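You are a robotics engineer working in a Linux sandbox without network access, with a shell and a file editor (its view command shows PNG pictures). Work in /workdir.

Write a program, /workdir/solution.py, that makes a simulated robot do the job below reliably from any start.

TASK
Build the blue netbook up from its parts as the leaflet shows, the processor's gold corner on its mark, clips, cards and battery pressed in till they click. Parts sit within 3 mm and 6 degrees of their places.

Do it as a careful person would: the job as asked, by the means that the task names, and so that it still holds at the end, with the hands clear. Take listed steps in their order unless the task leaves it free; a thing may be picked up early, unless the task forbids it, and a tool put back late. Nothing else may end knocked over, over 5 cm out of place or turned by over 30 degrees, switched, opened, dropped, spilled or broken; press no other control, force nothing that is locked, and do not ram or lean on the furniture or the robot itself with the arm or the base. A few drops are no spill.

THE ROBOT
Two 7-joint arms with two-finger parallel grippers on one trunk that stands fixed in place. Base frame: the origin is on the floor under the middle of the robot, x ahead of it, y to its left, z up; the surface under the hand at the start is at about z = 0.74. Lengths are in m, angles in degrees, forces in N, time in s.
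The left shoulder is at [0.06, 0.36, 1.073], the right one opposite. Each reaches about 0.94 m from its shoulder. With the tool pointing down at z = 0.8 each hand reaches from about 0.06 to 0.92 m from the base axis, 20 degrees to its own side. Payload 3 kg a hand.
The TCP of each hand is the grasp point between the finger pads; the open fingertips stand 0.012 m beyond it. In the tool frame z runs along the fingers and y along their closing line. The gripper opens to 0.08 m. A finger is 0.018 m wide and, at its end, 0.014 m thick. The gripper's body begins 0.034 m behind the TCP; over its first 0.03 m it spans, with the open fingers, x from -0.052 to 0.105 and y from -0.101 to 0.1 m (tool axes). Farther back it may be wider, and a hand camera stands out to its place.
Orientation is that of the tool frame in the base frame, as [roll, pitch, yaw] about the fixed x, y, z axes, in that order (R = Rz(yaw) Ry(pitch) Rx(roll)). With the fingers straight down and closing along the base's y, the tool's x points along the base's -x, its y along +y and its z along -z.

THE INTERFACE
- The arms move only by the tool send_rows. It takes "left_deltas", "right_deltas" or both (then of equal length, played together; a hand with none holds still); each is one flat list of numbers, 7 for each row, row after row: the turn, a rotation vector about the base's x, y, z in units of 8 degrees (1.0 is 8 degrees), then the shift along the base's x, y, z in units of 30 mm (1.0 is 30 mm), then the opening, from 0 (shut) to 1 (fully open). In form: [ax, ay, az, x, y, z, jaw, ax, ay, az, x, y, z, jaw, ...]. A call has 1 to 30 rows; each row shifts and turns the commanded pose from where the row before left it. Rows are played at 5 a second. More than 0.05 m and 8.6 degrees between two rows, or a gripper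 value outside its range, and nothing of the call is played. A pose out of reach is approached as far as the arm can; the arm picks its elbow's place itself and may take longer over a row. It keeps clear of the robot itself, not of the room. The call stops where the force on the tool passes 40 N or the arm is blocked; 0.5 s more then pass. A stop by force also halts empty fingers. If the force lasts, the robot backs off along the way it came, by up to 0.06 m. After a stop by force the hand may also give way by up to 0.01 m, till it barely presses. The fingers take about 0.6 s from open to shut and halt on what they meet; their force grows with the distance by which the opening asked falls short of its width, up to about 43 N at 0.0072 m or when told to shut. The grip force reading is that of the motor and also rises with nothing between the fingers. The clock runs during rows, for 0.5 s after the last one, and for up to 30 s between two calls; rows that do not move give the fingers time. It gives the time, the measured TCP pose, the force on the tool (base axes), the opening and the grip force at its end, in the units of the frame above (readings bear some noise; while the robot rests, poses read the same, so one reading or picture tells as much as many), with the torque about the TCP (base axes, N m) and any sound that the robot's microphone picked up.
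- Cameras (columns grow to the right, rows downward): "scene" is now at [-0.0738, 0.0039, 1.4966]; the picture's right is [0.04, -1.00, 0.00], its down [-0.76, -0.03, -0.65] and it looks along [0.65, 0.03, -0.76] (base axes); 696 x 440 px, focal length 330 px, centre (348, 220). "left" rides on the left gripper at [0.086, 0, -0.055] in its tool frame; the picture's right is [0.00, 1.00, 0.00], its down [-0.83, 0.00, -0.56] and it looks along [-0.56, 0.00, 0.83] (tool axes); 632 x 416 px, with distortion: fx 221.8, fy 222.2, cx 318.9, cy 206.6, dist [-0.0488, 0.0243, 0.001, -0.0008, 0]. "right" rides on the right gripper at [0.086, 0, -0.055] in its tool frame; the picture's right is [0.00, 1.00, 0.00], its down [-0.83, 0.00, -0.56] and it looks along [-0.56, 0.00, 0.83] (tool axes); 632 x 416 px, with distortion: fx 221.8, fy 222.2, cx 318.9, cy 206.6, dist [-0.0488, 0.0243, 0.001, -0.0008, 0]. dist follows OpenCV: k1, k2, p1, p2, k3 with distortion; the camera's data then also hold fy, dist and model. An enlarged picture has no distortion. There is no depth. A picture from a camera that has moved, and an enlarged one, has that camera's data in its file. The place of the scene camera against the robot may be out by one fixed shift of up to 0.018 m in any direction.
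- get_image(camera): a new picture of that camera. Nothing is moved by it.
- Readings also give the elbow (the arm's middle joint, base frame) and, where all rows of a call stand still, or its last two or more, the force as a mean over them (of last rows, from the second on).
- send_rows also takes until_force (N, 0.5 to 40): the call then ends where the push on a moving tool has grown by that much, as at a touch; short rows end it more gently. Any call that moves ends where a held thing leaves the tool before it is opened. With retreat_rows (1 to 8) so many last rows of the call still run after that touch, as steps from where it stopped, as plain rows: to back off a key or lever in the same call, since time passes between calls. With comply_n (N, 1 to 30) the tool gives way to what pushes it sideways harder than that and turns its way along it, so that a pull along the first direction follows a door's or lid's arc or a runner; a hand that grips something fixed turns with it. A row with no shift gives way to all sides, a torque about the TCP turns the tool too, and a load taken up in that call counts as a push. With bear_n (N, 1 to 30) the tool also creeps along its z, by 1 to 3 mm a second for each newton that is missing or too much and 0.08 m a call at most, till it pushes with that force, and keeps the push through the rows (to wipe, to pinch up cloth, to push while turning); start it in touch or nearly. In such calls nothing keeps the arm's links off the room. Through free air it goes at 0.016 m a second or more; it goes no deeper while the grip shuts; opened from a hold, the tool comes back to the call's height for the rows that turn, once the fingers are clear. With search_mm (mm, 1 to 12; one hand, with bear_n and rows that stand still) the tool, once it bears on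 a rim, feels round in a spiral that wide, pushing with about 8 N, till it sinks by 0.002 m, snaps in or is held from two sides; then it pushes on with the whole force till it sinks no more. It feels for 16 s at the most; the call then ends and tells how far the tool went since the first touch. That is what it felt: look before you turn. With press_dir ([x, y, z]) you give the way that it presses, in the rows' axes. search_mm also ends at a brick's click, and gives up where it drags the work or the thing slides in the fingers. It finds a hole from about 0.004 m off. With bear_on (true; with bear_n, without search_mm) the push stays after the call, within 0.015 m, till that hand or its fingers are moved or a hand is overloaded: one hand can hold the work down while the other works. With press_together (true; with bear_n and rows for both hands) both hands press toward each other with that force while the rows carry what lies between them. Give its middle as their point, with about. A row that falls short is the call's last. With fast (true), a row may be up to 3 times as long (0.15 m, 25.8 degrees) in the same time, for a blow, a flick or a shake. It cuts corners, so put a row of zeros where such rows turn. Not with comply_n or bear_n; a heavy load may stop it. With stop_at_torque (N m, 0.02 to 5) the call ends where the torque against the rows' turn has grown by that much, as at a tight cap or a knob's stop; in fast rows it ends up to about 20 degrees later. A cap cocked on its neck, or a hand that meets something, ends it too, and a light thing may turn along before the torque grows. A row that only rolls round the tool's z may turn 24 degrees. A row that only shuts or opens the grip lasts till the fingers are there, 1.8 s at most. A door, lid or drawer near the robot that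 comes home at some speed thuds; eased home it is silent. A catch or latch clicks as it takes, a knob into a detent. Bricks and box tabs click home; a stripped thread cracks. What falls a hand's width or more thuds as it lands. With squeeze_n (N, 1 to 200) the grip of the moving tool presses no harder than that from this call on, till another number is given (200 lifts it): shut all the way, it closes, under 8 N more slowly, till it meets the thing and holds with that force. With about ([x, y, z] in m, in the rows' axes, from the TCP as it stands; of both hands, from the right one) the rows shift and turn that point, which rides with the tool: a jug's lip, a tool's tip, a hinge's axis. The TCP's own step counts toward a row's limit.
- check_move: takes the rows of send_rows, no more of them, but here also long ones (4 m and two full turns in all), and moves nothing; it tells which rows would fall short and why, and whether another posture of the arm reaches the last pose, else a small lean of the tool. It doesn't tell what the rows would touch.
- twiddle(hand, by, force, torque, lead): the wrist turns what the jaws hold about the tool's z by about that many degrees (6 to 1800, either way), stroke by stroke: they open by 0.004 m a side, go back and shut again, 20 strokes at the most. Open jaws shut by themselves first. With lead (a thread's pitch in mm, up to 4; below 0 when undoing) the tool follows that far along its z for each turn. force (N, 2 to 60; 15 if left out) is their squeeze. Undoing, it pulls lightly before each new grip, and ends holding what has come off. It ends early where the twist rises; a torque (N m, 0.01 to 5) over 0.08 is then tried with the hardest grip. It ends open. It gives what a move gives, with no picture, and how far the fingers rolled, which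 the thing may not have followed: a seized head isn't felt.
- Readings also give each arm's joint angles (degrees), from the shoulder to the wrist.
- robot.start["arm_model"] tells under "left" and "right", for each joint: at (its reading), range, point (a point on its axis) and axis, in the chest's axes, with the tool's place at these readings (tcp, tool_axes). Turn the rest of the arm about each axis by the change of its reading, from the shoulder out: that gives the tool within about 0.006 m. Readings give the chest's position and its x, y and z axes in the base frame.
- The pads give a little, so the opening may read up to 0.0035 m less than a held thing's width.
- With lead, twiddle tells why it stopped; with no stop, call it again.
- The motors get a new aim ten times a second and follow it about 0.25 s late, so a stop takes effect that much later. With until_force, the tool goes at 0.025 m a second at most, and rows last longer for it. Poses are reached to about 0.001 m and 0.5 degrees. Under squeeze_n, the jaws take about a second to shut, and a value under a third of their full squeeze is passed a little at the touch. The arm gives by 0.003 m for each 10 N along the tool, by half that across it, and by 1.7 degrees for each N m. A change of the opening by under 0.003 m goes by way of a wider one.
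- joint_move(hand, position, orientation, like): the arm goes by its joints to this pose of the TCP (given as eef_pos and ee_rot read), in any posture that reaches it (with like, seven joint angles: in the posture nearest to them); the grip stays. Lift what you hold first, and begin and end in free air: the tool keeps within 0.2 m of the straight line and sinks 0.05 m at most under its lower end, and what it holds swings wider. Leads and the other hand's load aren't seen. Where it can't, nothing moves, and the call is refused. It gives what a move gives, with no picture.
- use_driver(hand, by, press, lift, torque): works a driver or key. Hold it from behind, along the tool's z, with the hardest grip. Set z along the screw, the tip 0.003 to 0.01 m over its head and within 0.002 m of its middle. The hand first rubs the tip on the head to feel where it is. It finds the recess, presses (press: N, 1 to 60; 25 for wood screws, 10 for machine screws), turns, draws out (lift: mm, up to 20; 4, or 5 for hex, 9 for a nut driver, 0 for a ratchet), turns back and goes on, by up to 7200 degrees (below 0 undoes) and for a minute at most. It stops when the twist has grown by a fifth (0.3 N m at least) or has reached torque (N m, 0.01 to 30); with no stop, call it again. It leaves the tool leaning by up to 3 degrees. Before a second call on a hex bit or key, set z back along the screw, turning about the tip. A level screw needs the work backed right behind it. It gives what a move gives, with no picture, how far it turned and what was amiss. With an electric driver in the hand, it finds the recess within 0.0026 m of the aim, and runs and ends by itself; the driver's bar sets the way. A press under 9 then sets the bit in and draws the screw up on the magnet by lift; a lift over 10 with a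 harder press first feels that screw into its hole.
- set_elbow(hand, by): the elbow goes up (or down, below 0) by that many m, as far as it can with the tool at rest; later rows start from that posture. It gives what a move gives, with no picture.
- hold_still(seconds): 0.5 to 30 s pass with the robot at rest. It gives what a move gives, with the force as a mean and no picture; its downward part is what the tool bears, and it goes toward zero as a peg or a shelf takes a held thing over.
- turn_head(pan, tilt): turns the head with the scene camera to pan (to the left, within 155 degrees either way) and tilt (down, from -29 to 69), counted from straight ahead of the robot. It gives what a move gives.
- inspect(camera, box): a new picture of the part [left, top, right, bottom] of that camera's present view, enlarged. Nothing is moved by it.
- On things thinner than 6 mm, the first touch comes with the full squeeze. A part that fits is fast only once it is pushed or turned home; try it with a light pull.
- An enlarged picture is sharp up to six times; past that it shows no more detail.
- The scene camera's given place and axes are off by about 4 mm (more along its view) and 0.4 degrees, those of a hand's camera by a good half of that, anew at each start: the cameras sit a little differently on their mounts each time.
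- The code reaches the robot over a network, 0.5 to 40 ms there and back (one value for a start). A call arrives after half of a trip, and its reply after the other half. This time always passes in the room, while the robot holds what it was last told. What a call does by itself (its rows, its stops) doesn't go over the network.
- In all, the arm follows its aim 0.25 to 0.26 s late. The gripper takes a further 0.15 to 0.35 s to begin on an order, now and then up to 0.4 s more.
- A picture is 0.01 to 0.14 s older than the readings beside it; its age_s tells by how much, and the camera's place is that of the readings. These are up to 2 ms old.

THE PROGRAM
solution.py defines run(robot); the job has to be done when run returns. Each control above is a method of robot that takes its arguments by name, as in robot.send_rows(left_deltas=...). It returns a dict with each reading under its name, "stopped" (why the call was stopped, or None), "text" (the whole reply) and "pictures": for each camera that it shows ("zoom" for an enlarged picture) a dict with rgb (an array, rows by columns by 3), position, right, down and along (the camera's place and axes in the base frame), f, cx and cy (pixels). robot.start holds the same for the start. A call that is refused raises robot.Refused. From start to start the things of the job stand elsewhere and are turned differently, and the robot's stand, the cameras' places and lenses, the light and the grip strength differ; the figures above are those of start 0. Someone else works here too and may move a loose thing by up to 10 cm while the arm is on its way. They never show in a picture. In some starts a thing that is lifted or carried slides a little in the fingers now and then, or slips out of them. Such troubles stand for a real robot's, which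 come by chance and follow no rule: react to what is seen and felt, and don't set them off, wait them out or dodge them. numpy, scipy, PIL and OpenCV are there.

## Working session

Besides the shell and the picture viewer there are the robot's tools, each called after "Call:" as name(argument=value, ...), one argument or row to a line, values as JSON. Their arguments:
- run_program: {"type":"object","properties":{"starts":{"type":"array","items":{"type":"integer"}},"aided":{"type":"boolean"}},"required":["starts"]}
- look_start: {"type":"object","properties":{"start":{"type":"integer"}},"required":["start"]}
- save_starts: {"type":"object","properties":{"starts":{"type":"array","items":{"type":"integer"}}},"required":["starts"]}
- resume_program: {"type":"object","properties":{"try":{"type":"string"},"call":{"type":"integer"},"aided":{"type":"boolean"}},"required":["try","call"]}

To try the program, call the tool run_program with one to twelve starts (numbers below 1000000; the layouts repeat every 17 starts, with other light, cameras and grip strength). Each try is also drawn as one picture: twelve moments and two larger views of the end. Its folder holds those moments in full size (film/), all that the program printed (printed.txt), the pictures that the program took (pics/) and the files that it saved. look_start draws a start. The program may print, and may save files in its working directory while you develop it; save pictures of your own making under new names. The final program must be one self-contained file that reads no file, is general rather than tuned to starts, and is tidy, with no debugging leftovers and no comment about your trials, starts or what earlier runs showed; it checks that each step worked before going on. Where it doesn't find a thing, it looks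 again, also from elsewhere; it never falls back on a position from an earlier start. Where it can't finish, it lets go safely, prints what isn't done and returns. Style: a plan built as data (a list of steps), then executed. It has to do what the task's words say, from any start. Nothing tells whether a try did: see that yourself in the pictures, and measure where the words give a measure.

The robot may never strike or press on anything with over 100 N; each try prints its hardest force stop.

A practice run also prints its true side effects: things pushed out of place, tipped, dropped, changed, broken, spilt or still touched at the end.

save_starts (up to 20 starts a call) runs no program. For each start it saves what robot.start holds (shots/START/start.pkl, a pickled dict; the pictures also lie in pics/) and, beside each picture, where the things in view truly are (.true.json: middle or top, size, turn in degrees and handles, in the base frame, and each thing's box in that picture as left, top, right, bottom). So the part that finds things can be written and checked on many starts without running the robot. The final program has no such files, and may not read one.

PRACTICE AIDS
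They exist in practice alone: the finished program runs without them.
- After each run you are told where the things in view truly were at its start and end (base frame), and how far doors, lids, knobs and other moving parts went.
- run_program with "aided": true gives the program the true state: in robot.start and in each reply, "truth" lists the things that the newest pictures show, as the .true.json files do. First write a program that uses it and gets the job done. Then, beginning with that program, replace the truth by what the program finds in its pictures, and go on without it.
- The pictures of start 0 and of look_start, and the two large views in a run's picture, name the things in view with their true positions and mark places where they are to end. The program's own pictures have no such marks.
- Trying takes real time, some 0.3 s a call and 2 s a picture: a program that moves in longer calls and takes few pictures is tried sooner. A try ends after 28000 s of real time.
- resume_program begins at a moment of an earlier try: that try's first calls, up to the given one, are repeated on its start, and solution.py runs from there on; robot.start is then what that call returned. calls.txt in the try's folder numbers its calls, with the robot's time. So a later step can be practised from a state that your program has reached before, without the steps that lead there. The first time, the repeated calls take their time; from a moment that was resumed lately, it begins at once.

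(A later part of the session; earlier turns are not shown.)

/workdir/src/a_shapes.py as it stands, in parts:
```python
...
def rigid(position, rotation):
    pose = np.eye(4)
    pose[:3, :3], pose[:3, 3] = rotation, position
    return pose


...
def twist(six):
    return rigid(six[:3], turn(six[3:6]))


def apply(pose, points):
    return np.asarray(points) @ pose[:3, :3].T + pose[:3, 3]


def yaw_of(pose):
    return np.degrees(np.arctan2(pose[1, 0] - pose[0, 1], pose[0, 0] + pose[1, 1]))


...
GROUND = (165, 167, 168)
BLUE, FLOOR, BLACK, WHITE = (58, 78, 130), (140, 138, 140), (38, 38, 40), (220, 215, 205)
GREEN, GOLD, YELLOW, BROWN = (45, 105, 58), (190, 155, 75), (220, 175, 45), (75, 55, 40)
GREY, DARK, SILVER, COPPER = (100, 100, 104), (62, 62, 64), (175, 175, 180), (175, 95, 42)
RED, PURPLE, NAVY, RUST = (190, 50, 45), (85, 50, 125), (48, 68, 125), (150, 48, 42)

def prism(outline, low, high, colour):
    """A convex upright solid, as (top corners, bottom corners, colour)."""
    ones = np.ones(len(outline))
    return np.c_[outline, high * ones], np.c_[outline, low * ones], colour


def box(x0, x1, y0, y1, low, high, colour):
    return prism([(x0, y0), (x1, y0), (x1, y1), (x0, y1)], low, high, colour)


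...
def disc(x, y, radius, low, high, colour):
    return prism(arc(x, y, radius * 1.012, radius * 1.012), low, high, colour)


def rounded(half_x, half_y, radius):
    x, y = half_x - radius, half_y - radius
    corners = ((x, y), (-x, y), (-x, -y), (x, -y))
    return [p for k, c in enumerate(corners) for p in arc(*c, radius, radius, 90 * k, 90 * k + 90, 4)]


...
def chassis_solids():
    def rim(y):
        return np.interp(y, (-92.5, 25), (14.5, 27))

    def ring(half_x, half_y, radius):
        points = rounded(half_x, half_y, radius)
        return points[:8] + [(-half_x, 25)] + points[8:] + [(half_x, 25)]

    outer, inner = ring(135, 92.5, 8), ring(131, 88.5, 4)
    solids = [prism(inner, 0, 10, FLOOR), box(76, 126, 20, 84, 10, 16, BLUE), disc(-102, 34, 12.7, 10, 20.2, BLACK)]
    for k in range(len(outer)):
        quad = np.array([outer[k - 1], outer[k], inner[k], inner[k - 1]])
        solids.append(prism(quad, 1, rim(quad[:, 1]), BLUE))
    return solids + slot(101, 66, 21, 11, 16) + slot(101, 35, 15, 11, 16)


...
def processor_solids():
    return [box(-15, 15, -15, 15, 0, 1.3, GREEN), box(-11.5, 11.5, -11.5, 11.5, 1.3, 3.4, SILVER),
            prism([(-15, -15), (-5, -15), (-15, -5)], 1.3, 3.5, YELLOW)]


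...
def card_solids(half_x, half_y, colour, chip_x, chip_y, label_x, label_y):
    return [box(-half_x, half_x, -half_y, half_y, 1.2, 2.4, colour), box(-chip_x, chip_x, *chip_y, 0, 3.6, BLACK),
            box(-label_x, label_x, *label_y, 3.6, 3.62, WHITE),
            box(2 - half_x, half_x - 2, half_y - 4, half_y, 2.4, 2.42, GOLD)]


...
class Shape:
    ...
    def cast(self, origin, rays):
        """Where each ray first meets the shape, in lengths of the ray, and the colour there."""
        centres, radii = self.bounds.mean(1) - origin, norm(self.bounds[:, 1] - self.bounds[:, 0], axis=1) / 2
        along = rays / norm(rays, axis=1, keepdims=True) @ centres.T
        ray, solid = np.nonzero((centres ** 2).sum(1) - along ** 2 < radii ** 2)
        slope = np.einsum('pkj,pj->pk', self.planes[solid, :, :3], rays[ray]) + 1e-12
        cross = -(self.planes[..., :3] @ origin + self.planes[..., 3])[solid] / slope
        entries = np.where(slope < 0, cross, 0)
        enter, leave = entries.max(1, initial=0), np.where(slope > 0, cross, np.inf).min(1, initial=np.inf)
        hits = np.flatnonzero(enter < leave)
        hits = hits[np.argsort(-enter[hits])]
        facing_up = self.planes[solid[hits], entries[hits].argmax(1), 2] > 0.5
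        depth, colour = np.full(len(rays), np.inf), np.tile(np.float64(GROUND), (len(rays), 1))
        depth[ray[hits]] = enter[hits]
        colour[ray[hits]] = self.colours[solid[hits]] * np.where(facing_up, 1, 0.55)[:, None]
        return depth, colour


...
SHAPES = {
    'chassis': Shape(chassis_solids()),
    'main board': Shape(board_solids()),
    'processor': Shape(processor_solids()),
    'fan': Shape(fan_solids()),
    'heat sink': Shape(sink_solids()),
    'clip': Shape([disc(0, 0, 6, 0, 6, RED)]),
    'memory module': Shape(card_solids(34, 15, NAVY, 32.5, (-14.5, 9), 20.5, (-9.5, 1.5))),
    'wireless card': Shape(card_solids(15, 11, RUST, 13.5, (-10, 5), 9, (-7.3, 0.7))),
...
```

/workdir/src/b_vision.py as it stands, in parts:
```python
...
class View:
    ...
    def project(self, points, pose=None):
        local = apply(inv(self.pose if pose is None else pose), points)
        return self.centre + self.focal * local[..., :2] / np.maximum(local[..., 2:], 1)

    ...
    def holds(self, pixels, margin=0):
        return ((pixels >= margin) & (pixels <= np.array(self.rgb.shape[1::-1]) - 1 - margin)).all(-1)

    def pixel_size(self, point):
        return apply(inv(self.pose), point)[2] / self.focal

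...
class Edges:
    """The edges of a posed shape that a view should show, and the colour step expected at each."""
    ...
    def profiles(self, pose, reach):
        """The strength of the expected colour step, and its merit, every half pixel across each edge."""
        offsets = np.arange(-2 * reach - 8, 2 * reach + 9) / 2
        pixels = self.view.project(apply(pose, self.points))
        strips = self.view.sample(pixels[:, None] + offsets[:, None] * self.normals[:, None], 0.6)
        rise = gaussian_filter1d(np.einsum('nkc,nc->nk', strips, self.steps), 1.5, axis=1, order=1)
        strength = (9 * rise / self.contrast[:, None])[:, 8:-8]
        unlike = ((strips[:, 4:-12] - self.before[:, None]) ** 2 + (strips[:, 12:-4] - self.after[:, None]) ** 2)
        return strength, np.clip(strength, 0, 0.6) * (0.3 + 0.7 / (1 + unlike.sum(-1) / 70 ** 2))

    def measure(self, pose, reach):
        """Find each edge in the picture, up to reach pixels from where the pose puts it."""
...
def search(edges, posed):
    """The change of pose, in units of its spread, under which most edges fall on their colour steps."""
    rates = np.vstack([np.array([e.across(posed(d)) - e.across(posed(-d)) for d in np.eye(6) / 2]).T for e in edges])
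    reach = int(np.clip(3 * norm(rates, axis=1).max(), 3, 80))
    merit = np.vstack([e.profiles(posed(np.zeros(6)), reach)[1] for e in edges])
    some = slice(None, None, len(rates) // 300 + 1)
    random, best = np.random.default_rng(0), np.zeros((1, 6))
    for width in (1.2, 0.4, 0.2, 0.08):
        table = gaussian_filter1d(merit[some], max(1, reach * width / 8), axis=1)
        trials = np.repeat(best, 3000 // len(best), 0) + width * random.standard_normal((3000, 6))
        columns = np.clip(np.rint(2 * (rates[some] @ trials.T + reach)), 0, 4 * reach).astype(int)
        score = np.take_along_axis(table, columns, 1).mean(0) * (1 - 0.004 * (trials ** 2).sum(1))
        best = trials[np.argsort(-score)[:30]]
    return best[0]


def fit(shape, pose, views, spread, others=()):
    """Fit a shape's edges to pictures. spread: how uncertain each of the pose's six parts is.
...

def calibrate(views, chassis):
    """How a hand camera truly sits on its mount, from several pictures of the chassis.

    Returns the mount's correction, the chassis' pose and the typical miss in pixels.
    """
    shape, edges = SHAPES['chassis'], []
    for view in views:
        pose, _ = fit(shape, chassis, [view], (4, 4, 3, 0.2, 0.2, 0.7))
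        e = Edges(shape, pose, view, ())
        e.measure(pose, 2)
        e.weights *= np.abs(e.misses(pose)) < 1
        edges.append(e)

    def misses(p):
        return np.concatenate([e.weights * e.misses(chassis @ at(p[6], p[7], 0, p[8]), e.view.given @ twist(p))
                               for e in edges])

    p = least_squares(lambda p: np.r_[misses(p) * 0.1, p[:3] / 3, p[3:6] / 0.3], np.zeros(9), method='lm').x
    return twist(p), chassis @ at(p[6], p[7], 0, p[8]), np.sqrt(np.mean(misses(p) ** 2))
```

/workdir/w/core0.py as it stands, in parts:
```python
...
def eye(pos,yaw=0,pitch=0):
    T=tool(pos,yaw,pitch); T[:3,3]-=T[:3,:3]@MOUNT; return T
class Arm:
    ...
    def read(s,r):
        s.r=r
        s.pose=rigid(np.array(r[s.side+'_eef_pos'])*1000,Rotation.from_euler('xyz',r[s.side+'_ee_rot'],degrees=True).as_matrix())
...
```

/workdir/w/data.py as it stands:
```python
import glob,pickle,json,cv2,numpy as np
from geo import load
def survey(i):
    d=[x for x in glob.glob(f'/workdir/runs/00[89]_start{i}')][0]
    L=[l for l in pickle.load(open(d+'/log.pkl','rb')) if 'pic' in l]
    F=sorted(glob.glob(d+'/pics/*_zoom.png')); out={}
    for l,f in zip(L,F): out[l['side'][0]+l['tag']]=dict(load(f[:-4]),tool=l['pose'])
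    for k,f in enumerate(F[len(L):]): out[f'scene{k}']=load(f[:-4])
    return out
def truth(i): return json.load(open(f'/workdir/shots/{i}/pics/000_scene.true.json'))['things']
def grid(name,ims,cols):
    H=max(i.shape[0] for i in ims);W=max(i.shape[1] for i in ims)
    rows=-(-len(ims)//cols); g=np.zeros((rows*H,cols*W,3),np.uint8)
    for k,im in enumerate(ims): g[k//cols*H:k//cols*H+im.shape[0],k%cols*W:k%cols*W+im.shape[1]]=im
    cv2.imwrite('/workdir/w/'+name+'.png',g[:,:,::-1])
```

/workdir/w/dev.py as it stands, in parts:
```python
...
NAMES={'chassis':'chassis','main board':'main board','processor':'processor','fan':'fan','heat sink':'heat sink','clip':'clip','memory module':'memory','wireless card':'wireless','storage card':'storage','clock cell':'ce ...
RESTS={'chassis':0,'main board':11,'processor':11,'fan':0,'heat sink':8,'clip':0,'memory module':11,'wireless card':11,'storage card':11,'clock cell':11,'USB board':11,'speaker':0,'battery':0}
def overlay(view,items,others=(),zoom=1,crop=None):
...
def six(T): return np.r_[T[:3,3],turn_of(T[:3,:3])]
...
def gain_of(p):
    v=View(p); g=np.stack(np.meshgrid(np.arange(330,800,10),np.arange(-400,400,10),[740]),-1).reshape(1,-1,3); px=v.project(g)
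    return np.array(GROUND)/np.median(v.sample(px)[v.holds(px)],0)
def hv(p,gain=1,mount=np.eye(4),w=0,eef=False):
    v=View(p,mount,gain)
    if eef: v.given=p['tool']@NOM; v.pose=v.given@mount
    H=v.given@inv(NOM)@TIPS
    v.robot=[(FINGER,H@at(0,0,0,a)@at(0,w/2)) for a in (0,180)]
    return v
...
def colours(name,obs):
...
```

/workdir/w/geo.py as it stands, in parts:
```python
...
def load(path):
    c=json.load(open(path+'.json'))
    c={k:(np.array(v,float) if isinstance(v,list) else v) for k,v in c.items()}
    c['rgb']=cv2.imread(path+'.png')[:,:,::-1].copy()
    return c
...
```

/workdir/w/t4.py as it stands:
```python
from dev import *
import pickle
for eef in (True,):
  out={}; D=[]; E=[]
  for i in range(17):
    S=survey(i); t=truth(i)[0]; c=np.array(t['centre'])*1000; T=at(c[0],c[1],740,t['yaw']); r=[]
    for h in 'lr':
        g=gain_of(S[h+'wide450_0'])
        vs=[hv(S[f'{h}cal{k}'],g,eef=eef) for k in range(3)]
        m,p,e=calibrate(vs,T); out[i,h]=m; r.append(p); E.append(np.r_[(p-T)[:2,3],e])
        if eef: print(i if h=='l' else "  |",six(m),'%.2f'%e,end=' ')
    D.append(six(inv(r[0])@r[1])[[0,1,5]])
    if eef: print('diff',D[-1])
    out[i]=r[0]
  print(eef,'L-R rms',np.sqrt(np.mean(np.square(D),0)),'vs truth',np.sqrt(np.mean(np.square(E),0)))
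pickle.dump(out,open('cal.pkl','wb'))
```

```bash
cd /workdir/src; python3 - <<'E'
s=open('a_shapes.py').read()
s=s.replace("np.where(facing_up, 1, 0.55)","np.where(facing_up, 1, 0.42)")
s=s.replace("(58, 78, 130), (140, 138, 140), (38, 38, 40), (220, 215, 205)","(70, 90, 140), (138, 135, 136), (52, 51, 52), (227, 217, 203)")
s=s.replace("(-92.5, 25), (14.5, 27)","(-92.5, 33), (14.8, 26.7)").replace("[(-half_x, 25)] + points[8:] + [(half_x, 25)]","[(-half_x, 33)] + points[8:] + [(half_x, 33)]")
s=s.replace("ring(135, 92.5, 8), ring(131, 88.5, 4)","ring(135.1, 92.6, 8), ring(131, 88.3, 4)").replace("prism(inner, 0, 10, FLOOR)","prism(inner, 0, 10.4, FLOOR)").replace("disc(-102, 34, 12.7,","disc(-102, 34, 12.4,")
open('a_shapes.py','w').write(s)
s=open('b_vision.py').read()
s=s.replace("for width in (1.2, 0.4, 0.2, 0.08):","for width in (1.2, 0.6, 0.3, 0.15, 0.07):").replace("reach * width / 8","reach * width / 16")
s=s.replace("(0.3 + 0.7 / (1 + unlike.sum(-1) / 70 ** 2))","(0.15 + 0.85 / (1 + unlike.sum(-1) / 70 ** 2))")
open('b_vision.py','w').write(s)
E
cd ../w; cat > t7.py <<'E'
from dev import *
import pickle
C=pickle.load(open('cal.pkl','rb')); rg=np.random.default_rng(1); bad=0;n=0; t0=time.time(); sc=[]
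for i in range(17):
    S=survey(i)
    for h in 'lr':
        g=gain_of(S[h+'wide450_0'])
        for k in range(3):
            v=hv(S[f'{h}cal{k}'],g,C[i,h],eef=True); sp=np.array((4,4,3,.2,.2,.7))
            p,s=fit(SHAPES['chassis'],C[i]@twist(rg.normal(size=6)*sp),[v],sp); d=six(inv(C[i])@p); n+=1; sc.append(s)
            if np.abs(d[:3]).max()>1 or abs(d[5])>.25: bad+=1; print(i,h,k,'%.2f'%s,d)
print(bad,n,(time.time()-t0)/n,np.percentile(sc,[0,10,50,90]))
E
python3 t4.py | tail -18 | cut -c1-140; python3 t7.py
```

```text
0 [ 2.02  0.26  0.76 -0.13  0.05  0.09] 0.35   | [-0.16 -1.54  0.94  0.13 -0.08  0.04] 0.27 diff [ 0.36 -0.12 -0.22]
1 [-1.09  0.46 -1.73  0.14 -0.17  0.  ] 0.33   | [ 1.08  0.3   0.35 -0.1   0.22  0.03] 0.30 diff [-0.07 -0.01  0.01]
2 [-0.28 -0.27  0.63 -0.07 -0.12  0.08] 0.33   | [-2.35  2.84  5.35  0.03 -0.17  0.07] 0.33 diff [-0.02  0.22 -0.09]
3 [-2.8  -1.37 -0.66 -0.04  0.09 -0.27] 0.35   | [-1.11 -0.88 -0.97 -0.03 -0.07  0.12] 0.29 diff [-0.06  0.01 -0.26]
4 [-1.05 -2.37 -1.96  0.16  0.02 -0.  ] 0.35   | [ 0.19 -0.9   4.03 -0.02  0.06 -0.08] 0.33 diff [-0.12 -0.38  0.08]
5 [ 1.39  1.64  2.21  0.01 -0.23  0.04] 0.53   | [ 0.97  1.24  3.53  0.03 -0.   -0.01] 0.31 diff [ 0.1   0.27 -0.33]
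6 [ 0.67 -2.62 -6.35  0.17  0.07 -0.04] 0.28   | [ 0.44  1.75 -0.15 -0.04 -0.01 -0.06] 0.32 diff [0.18 0.12 0.09]
7 [-1.06 -1.    2.47  0.11 -0.09 -0.03] 0.31   | [ 1.12  1.55  4.53 -0.01 -0.03  0.07] 0.29 diff [ 0.25 -0.15 -0.1 ]
8 [1.68 0.6  0.49 0.03 0.06 0.04] 0.34   | [ 2.57 -1.33 -0.1   0.02  0.1  -0.11] 0.28 diff [0.08 0.04 0.06]
9 [-0.8  -1.85  0.43  0.12  0.07  0.07] 0.46   | [ 1.91 -0.    0.82 -0.01  0.05  0.04] 0.31 diff [-0.4  -0.08  0.09]
10 [-0.69 -0.43  6.53 -0.1   0.04 -0.11] 0.34   | [ 0.3   1.05 -3.64 -0.18 -0.06 -0.25] 0.35 diff [-0.46  0.    0.28]
11 [-0.43 -0.97 -5.68  0.11  0.09  0.06] 0.33   | [ 0.8  -0.99  2.35  0.19  0.1   0.22] 0.34 diff [-0.2  -0.4   0.43]
12 [ 0.61 -1.85  4.13  0.    0.25 -0.14] 0.32   | [ 1.24 -2.49  3.05  0.17  0.04  0.05] 0.40 diff [ 0.    0.39 -0.17]
13 [ 0.54 -0.17 -2.46 -0.12  0.08  0.18] 0.33   | [-1.07  0.07 -3.73 -0.01 -0.17  0.05] 0.29 diff [-0.12 -0.15 -0.06]
14 [-2.32  0.85  2.3  -0.01 -0.15  0.  ] 0.30   | [-1.42  0.97 -0.45  0.03 -0.08 -0.09] 0.27 diff [ 0.04 -0.1   0.15]
15 [1.17 0.34 1.43 0.05 0.05 0.12] 0.27   | [-1.35  0.87  2.85 -0.09 -0.12  0.31] 0.37 diff [ 0.16  0.19 -0.12]
16 [ 1.07 -1.64 -3.89  0.02  0.09  0.  ] 0.30   | [ 0.69 -1.26  1.55  0.13  0.03  0.05] 0.30 diff [-0.25  0.01  0.13]
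True L-R rms [0.21 0.2  0.19] vs truth [0.37 0.36 0.33]
3 r 2 0.94 [-0.38 -0.06 -0.07  0.26 -0.03 -0.28]
5 r 0 0.86 [ 0.01  0.19 -0.19  0.26 -0.08 -0.3 ]
5 r 1 0.74 [ 0.03  0.46  0.3   0.2  -0.18 -0.33]
5 r 2 0.87 [ 0.03  0.26  0.08 -0.05 -0.09 -0.38]
10 r 0 0.85 [-0.65  0.02  0.1   0.22  0.07  0.32]
10 r 2 0.83 [-0.44 -0.17  0.17 -0.01 -0.02  0.37]
11 l 1 0.72 [ 3.9   3.08 -4.32 -0.07 -0.13  0.12]
11 r 0 0.82 [-0.04 -0.38 -0.06 -0.08  0.07  0.43]
11 r 1 0.79 [-0.53 -0.48  0.28  0.14  0.01  0.4 ]
11 r 2 0.82 [-0.07 -0.36 -0.13  0.08  0.13  0.41]
10 102 0.3051300142325607 [0.71 0.78 0.84 0.92]
```

```bash
cd /workdir/src; python3 - <<'E'
s=open('b_vision.py').read()
a=s.index("def calibrate(")
s=s[:a]+'''def calibrate(views, chassis):
    """How a hand camera truly sits on its mount, from several pictures of the chassis.

    Returns the mount's correction, the chassis' pose and the typical miss in pixels.
    """
    shape, p = SHAPES['chassis'], np.zeros(9)

    def misses(p):
        pose = chassis @ at(p[6], p[7], 0, p[8])
        return np.concatenate([e.weights * e.misses(pose, e.view.given @ twist(p)) for e in edges])

    for spread in ((5, 5, 3, 0.2, 0.2, 1), (1.5, 1.5, 1, 0.1, 0.1, 0.4)):
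        edges = []
        for view in views:
            pose, share = fit(shape, chassis @ at(p[6], p[7], 0, p[8]), [view], spread)
            if share > 0.5:
                edges.append(Edges(shape, pose, view, ()))
                edges[-1].measure(pose, 2)
                edges[-1].weights *= np.abs(edges[-1].misses(pose)) < 1
        if len(edges) < 3:
            return np.eye(4), chassis, np.inf
        p = least_squares(lambda p: np.r_[misses(p) * 0.1, p[:3] / 3, p[3:6] / 0.2], p, method='lm').x
        for view in views:
            view.pose = view.given @ twist(p)
    return twist(p), chassis @ at(p[6], p[7], 0, p[8]), np.sqrt(np.mean(misses(p) ** 2))
'''
open('b_vision.py','w').write(s)
E
cd ../w; sed -i "s/vs=\[hv(S\[f'{h}cal{k}'\],g,eef=eef) for k in range(3)\]/vs=[hv(S[h+k],g,eef=eef) for k in ('cal0','cal1','cal2','wide450_0','wide640_0')]/" t4.py; python3 t4.py | tail -1
cat > t8.py <<'E'
from dev import *
import pickle
C=pickle.load(open('cal.pkl','rb')); S=survey(0); G={h:gain_of(S[h+'wide450_0']) for h in 'lr'}
L=[l for l in pickle.load(open('../runs/004_start0/log.pkl','rb')) if l[1]=='inspect']; F=sorted(glob.glob('/workdir/runs/004_start0/pics/*_zoom.png')); V={}
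for l,f in zip(L,F):
    h=l[2]['camera']; st=l[5]; p=load(f[:-4]); p['tool']=rigid(np.array(st[h+'_eef_pos'])*1000,Rotation.from_euler('xyz',st[h+'_ee_rot'],degrees=True).as_matrix())
    V[int(f[-12:-9])]=hv(p,G[h[0]],C[0,h[0]],w=st[h+'_width']*1000,eef=True)
T=truth(0)+[dict(name='battery',centre=[.756,.319,0],yaw=-84)]
SOL={'main board':board_solids,'processor':processor_solids,'fan':fan_solids,'heat sink':sink_solids,'USB board':usb_solids,'speaker':speaker_solids,'battery':battery_solids}
def gather(name):
    shape=SHAPES[name]; out=[]
    for t in [t for t in T if NAMES[name] in t['name']]:
        c=np.array(t['centre'])*1000; p=at(c[0],c[1],740+RESTS[name],t['yaw'])@at(*-shape.middle[:2]); sp=(1,1,.02,.02,.02,1)
        if name=='heat sink': p=p@twist([0,0,-5,0,0,0]); p=p@twist([0,0,0,3.5,0,0]); sp=(2,2,2,3,3,1)
        vs=[v for v in V.values() if v.holds(v.project(apply(p,shape.middle)),30) and v.pixel_size(p[:3,3])<.45]
        if not vs: continue
        p,s=fit(shape,p,vs,sp); p,s=fit(shape,p,vs,sp); print(name,len(vs),'%.2f'%s,apply(p,shape.middle)-c,round(yaw_of(p),1),t['yaw'],p[2])
        for v in vs: out.append((v,fit(shape,p,[v],(.15,.15,.02,.02,.02,.05))[0],()))
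    return out
if __name__=='__main__':
    ims=[]
    for name in sys.argv[1:]:
        obs=gather(name); colours(name,obs)
        obs.sort(key=lambda o:o[0].pixel_size(o[1][:3,3]))
        for v,p,_ in obs[:3]:
            im=overlay(v,[(SHAPES[name],p)],zoom=3,crop=25); k=min(640/im.shape[1],380/im.shape[0]); ims.append(cv2.resize(im,None,fx=k,fy=k,interpolation=cv2.INTER_AREA))
        ims+=[ims[-1]*0]*(-len(ims)%3)
    grid('a',ims,3)
E
python3 t8.py processor 'memory module' 'wireless card' 'storage card'
```

```text
True L-R rms [0.21 0.18 0.12] vs truth [0.37 0.35 0.36]
processor 6 0.75 [ 0.23  0.39 -0.25] -113.2 -113.0 [  0.   0.   1. 751.]
   colour (45, 105, 58) 6 [68. 92. 72.] +- [8. 6. 7.]
   colour (165, 167, 168) 6 [178. 180. 175.] +- [13. 11. 12.]
   colour (175, 175, 180) 6 [180. 176. 175.] +- [37. 36. 35.]
   colour (220, 175, 45) 4 [269. 211.  64.] +- [7. 6. 7.]
   colour (74, 74, 76) 3 [61. 63. 51.] +- [10. 10.  9.]
   colour (19, 44, 24) 2 [44. 62. 43.] +- [0. 4. 2.]
   colour (92, 74, 19) 2 [115.  84.  22.] +- [60. 46. 13.]
memory module 6 0.59 [-0.19 -0.2  -0.2 ] -113.4 -113.0 [ -0.    -0.     1.   750.99]
memory module 3 0.62 [-0.05  0.44 -0.2 ] -113.3 -113.0 [  0.    -0.     1.   750.99]
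   colour (48, 68, 125) 9 [ 65.  92. 161.] +- [23. 23. 32.]
   colour (52, 51, 52) 9 [58. 55. 56.] +- [17. 16. 16.]
   colour (165, 167, 168) 9 [168. 168. 160.] +- [11. 13. 16.]
   colour (190, 155, 75) 9 [186. 153.  94.] +- [45. 56. 56.]
   colour (227, 217, 203) 9 [263. 257. 250.] +- [37. 40. 39.]
   colour (20, 29, 52) 2 [53. 64. 99.] +- [4. 6. 9.]
   colour (22, 21, 22) 2 [31. 39. 62.] +- [ 2. 10. 25.]
wireless card 6 0.65 [ 0.14  0.   -0.19] -113.2 -113.0 [ -0.   0.   1. 751.]
   colour (52, 51, 52) 6 [63. 60. 60.] +- [16. 15. 14.]
   colour (150, 48, 42) 5 [164.  66.  62.] +- [15. 17. 15.]
   colour (165, 167, 168) 6 [191. 185. 171.] +- [25. 20. 15.]
   colour (190, 155, 75) 6 [202. 152.  83.] +- [14. 14.  5.]
   colour (227, 217, 203) 6 [236. 225. 216.] +- [15. 15. 15.]
   colour (22, 21, 22) 2 [38. 34. 34.] +- [17. 18. 19.]
   colour (63, 20, 18) 2 [129.  44.  39.] +- [9. 2. 2.]
storage card 6 0.57 [-0.13 -0.44 -0.2 ] -113.3 -113.0 [ -0.    -0.     1.   750.99]
   colour (52, 51, 52) 6 [60. 57. 57.] +- [18. 18. 16.]
   colour (165, 167, 168) 6 [178. 180. 176.] +- [28. 22. 17.]
   colour (190, 155, 75) 6 [176. 144.  69.] +- [57. 70. 75.]
   colour (227, 217, 203) 6 [248. 240. 232.] +- [23. 24. 23.]
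   colour (22, 21, 22) 2 [45. 41. 38.] +- [2. 2. 1.]
```

View /workdir/w/a.png

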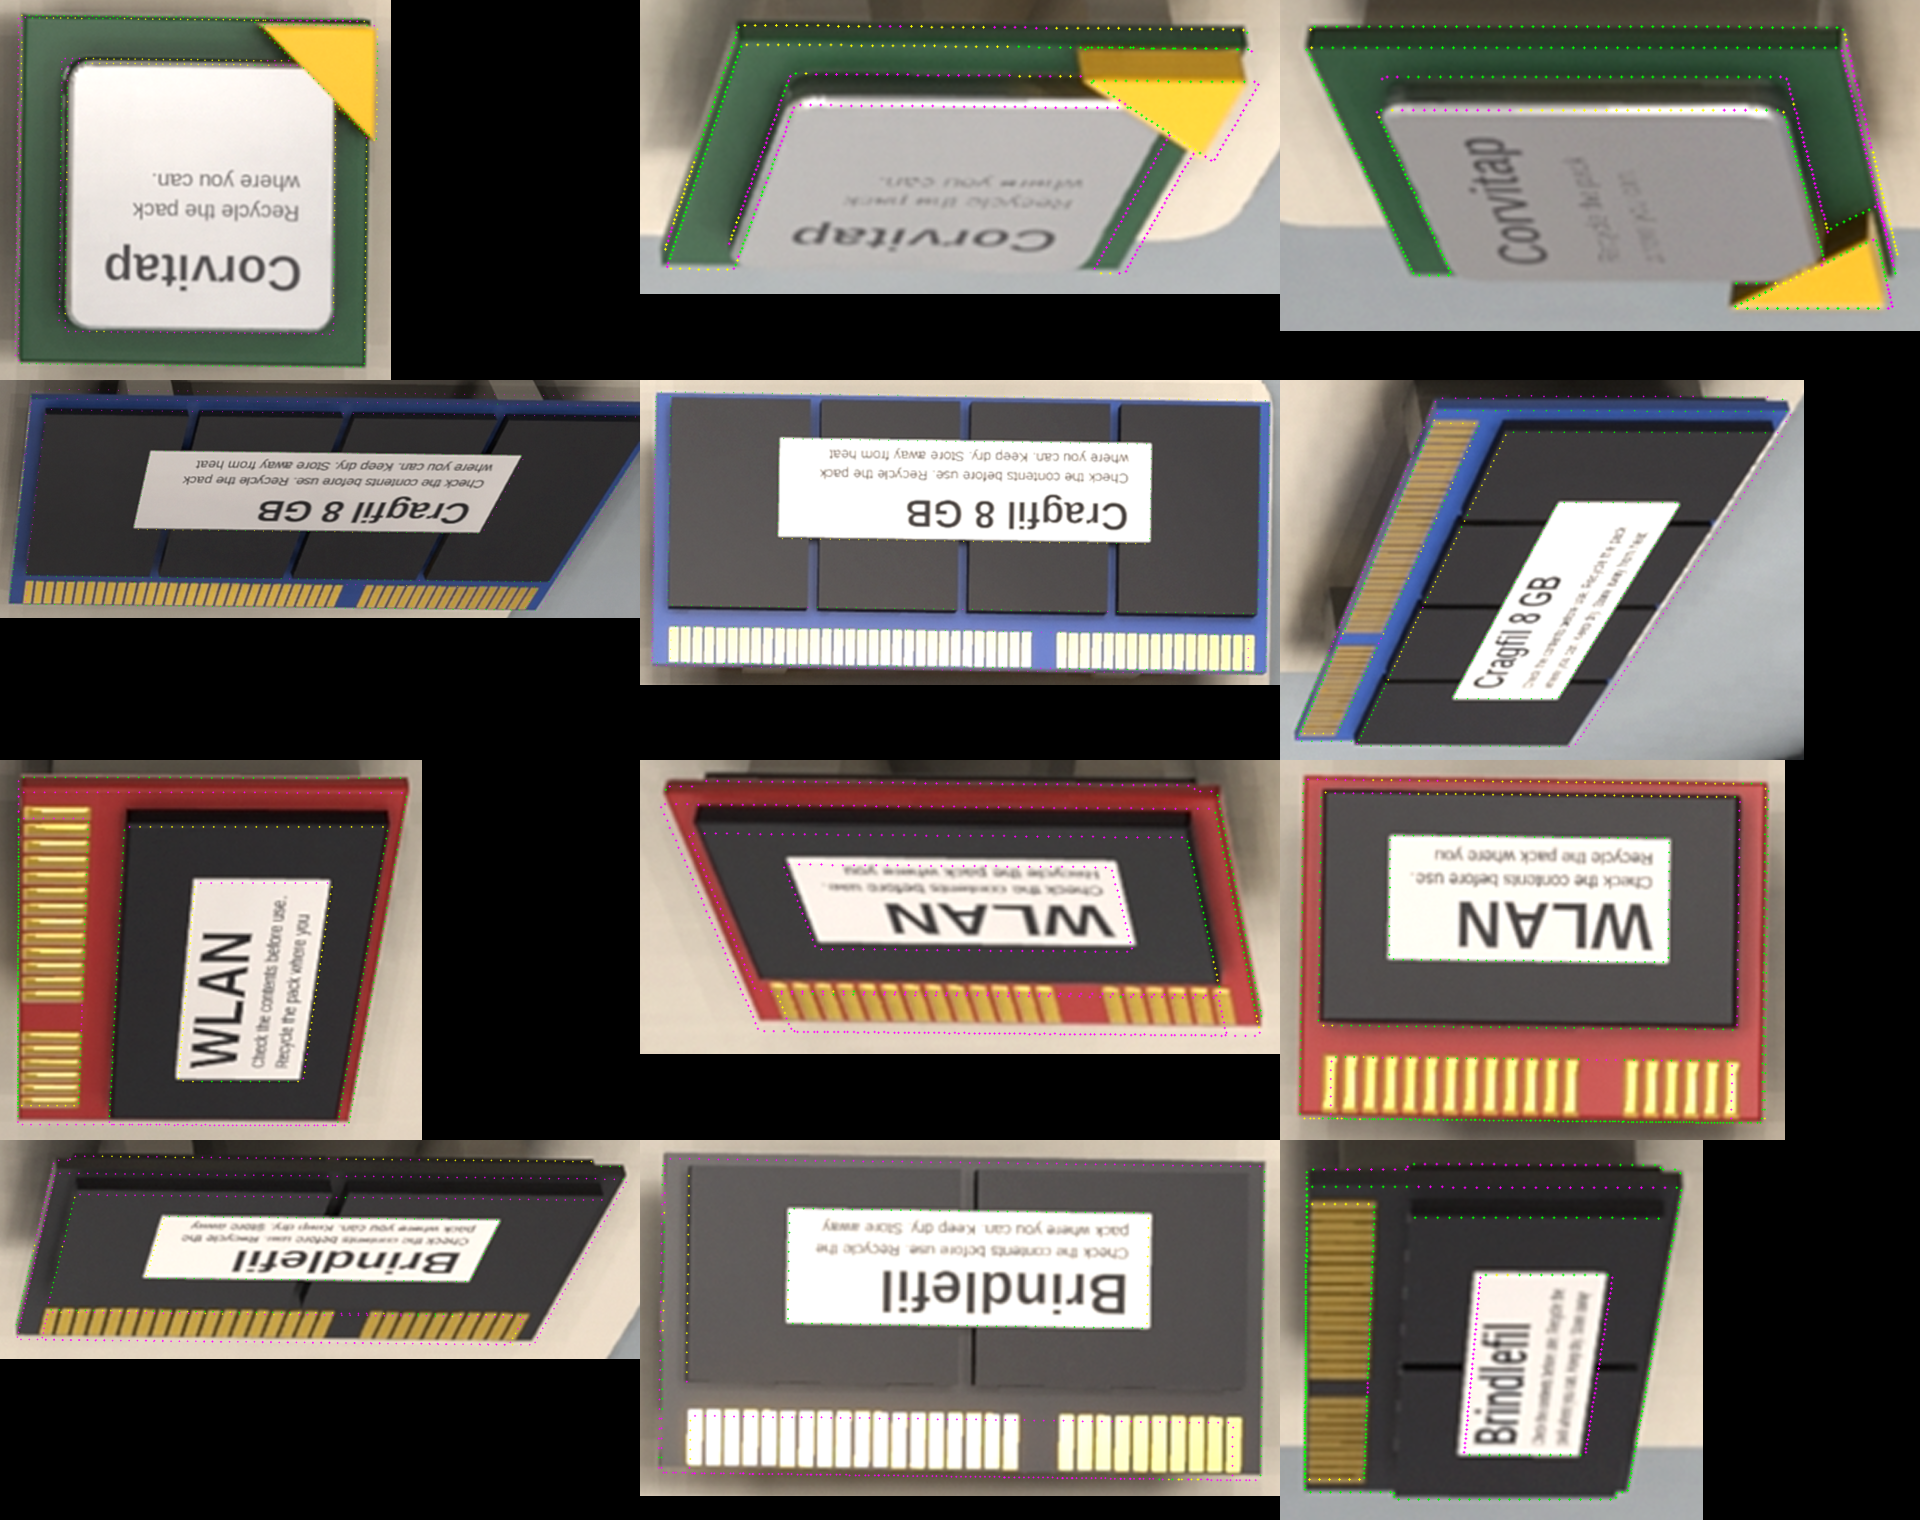

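```bash
cd /workdir/src; python3 - <<'E'
s=open('a_shapes.py').read()
s=s.replace("box(-11.5, 11.5, -11.5, 11.5, 1.3, 3.4, SILVER)","prism(rounded(11.6, 11.6, 2), 1.3, 3.2, SILVER)").replace("(-5, -15), (-15, -5)], 1.3, 3.5","(-5, -15), (-15, -5)], 1.3, 3.4")
s=s.replace("box(2 - half_x, half_x - 2, half_y - 4, half_y, 2.4, 2.42, GOLD)","box(1.5 - half_x, half_x - 1.5, half_y - 4.3, half_y - 0.2, 2.4, 2.42, GOLD)").replace("(-14.5, 9), 20.5, (-9.5, 1.5)","(-14.2, 8.7), 20.5, (-9.8, 1.2)")
s=s.replace("(45, 105, 58), (190, 155, 75), (220, 175, 45)","(58, 105, 68), (195, 160, 85), (245, 195, 60)").replace("(48, 68, 125), (150, 48, 42)","(60, 88, 155), (165, 62, 58)").replace("(227, 217, 203)","(238, 230, 220)")
open('a_shapes.py','w').write(s)
E
cd ../w; sed -i 's/k=min(640\/im.shape\[1\],380\/im.shape\[0\])/k=min(520\/im.shape[1],260\/im.shape[0])/; s/zoom=3,crop=25/zoom=2,crop=20/' t8.py; python3 t8.py fan 'heat sink' 'USB board' speaker battery clip | grep -v "^   colour (1[0-9], \|^   colour (2[0-9], "
```

```text
fan 2 0.83 [ 0.39 -0.12  0.02] 138.0 138.0 [  0.   0.   1. 740.]
fan 3 0.82 [0.53 0.36 0.02] -97.0 -97.0 [  0.  -0.   1. 740.]
   colour (52, 51, 52) 5 [22. 20. 22.] +- [10. 10. 10.]
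   colour (62, 62, 64) 5 [86. 82. 82.] +- [16. 15. 15.]
   colour (165, 167, 168) 5 [139. 142. 144.] +- [16. 15. 15.]
   colour (238, 230, 220) 5 [229. 219. 208.] +- [26. 28. 28.]
heat sink 6 0.58 [-0.08  0.78  0.14] 5.6 6.0 [  0.     0.08   1.   744.65]
   colour (74, 40, 18) 5 [102.  48.  22.] +- [17. 12.  6.]
   colour (165, 167, 168) 6 [178. 177. 173.] +- [21. 16. 11.]
   colour (175, 95, 42) 6 [172.  94.  50.] +- [42. 37. 22.]
   colour (175, 175, 180) 6 [180. 176. 179.] +- [36. 38. 36.]
   colour (74, 74, 76) 2 [132. 125. 115.] +- [24. 23. 21.]
USB board 6 0.65 [ 0.07 -0.23 -0.4 ] -113.4 -113.0 [ -0.  -0.   1. 751.]
   colour (85, 50, 125) 6 [103.  73. 145.] +- [13.  6. 22.]
   colour (165, 167, 168) 6 [174. 175. 165.] +- [15. 14. 15.]
   colour (175, 175, 180) 6 [185. 183. 186.] +- [17. 16. 15.]
   colour (238, 230, 220) 6 [210. 199. 181.] +- [36. 34. 32.]
   colour (74, 74, 76) 5 [117. 113. 122.] +- [42. 39. 25.]
   colour (100, 97, 92) 4 [146. 137. 124.] +- [36. 34. 29.]
   colour (100, 100, 104) 4 [46. 35. 53.] +- [19. 19. 15.]
   colour (195, 160, 85) 4 [189. 159.  97.] +- [38. 32. 22.]
   colour (36, 21, 52) 2 [67. 50. 89.] +- [22. 15. 27.]
speaker 3 0.34 [-0.78 -1.22  0.02] 167.9 168.0 [  0.  -0.   1. 740.]
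   colour (52, 51, 52) 3 [45. 43. 42.] +- [3. 3. 3.]
   colour (60, 88, 155) 3 [ 51.  83. 132.] +- [5. 2. 4.]
   colour (62, 62, 64) 3 [79. 77. 80.] +- [8. 8. 7.]
   colour (165, 167, 168) 3 [150. 153. 155.] +- [9. 9. 9.]
   colour (175, 175, 180) 3 [173. 169. 173.] +- [12. 12.  9.]
battery 4 0.78 [  0.85   0.13 745.21] -84.0 -84 [ -0.   0.   1. 740.]
   colour (52, 51, 52) 4 [55. 53. 53.] +- [4. 4. 4.]
   colour (100, 97, 92) 2 [106.  87.  84.] +- [ 1.  9. 12.]
   colour (165, 167, 168) 4 [150. 153. 153.] +- [16. 16. 16.]
   colour (238, 230, 220) 4 [197. 190. 188.] +- [ 9.  9. 12.]
clip 2 0.52 [-0.12 -0.22 -0.  ] 14.9 15.0 [ -0.  -0.   1. 740.]
   colour (80, 21, 19) 2 [87. 37. 36.] +- [1. 3. 3.]
   colour (165, 167, 168) 2 [144. 147. 150.] +- [16. 17. 17.]
   colour (190, 50, 45) 2 [198.  63.  58.] +- [16.  8.  7.]
```

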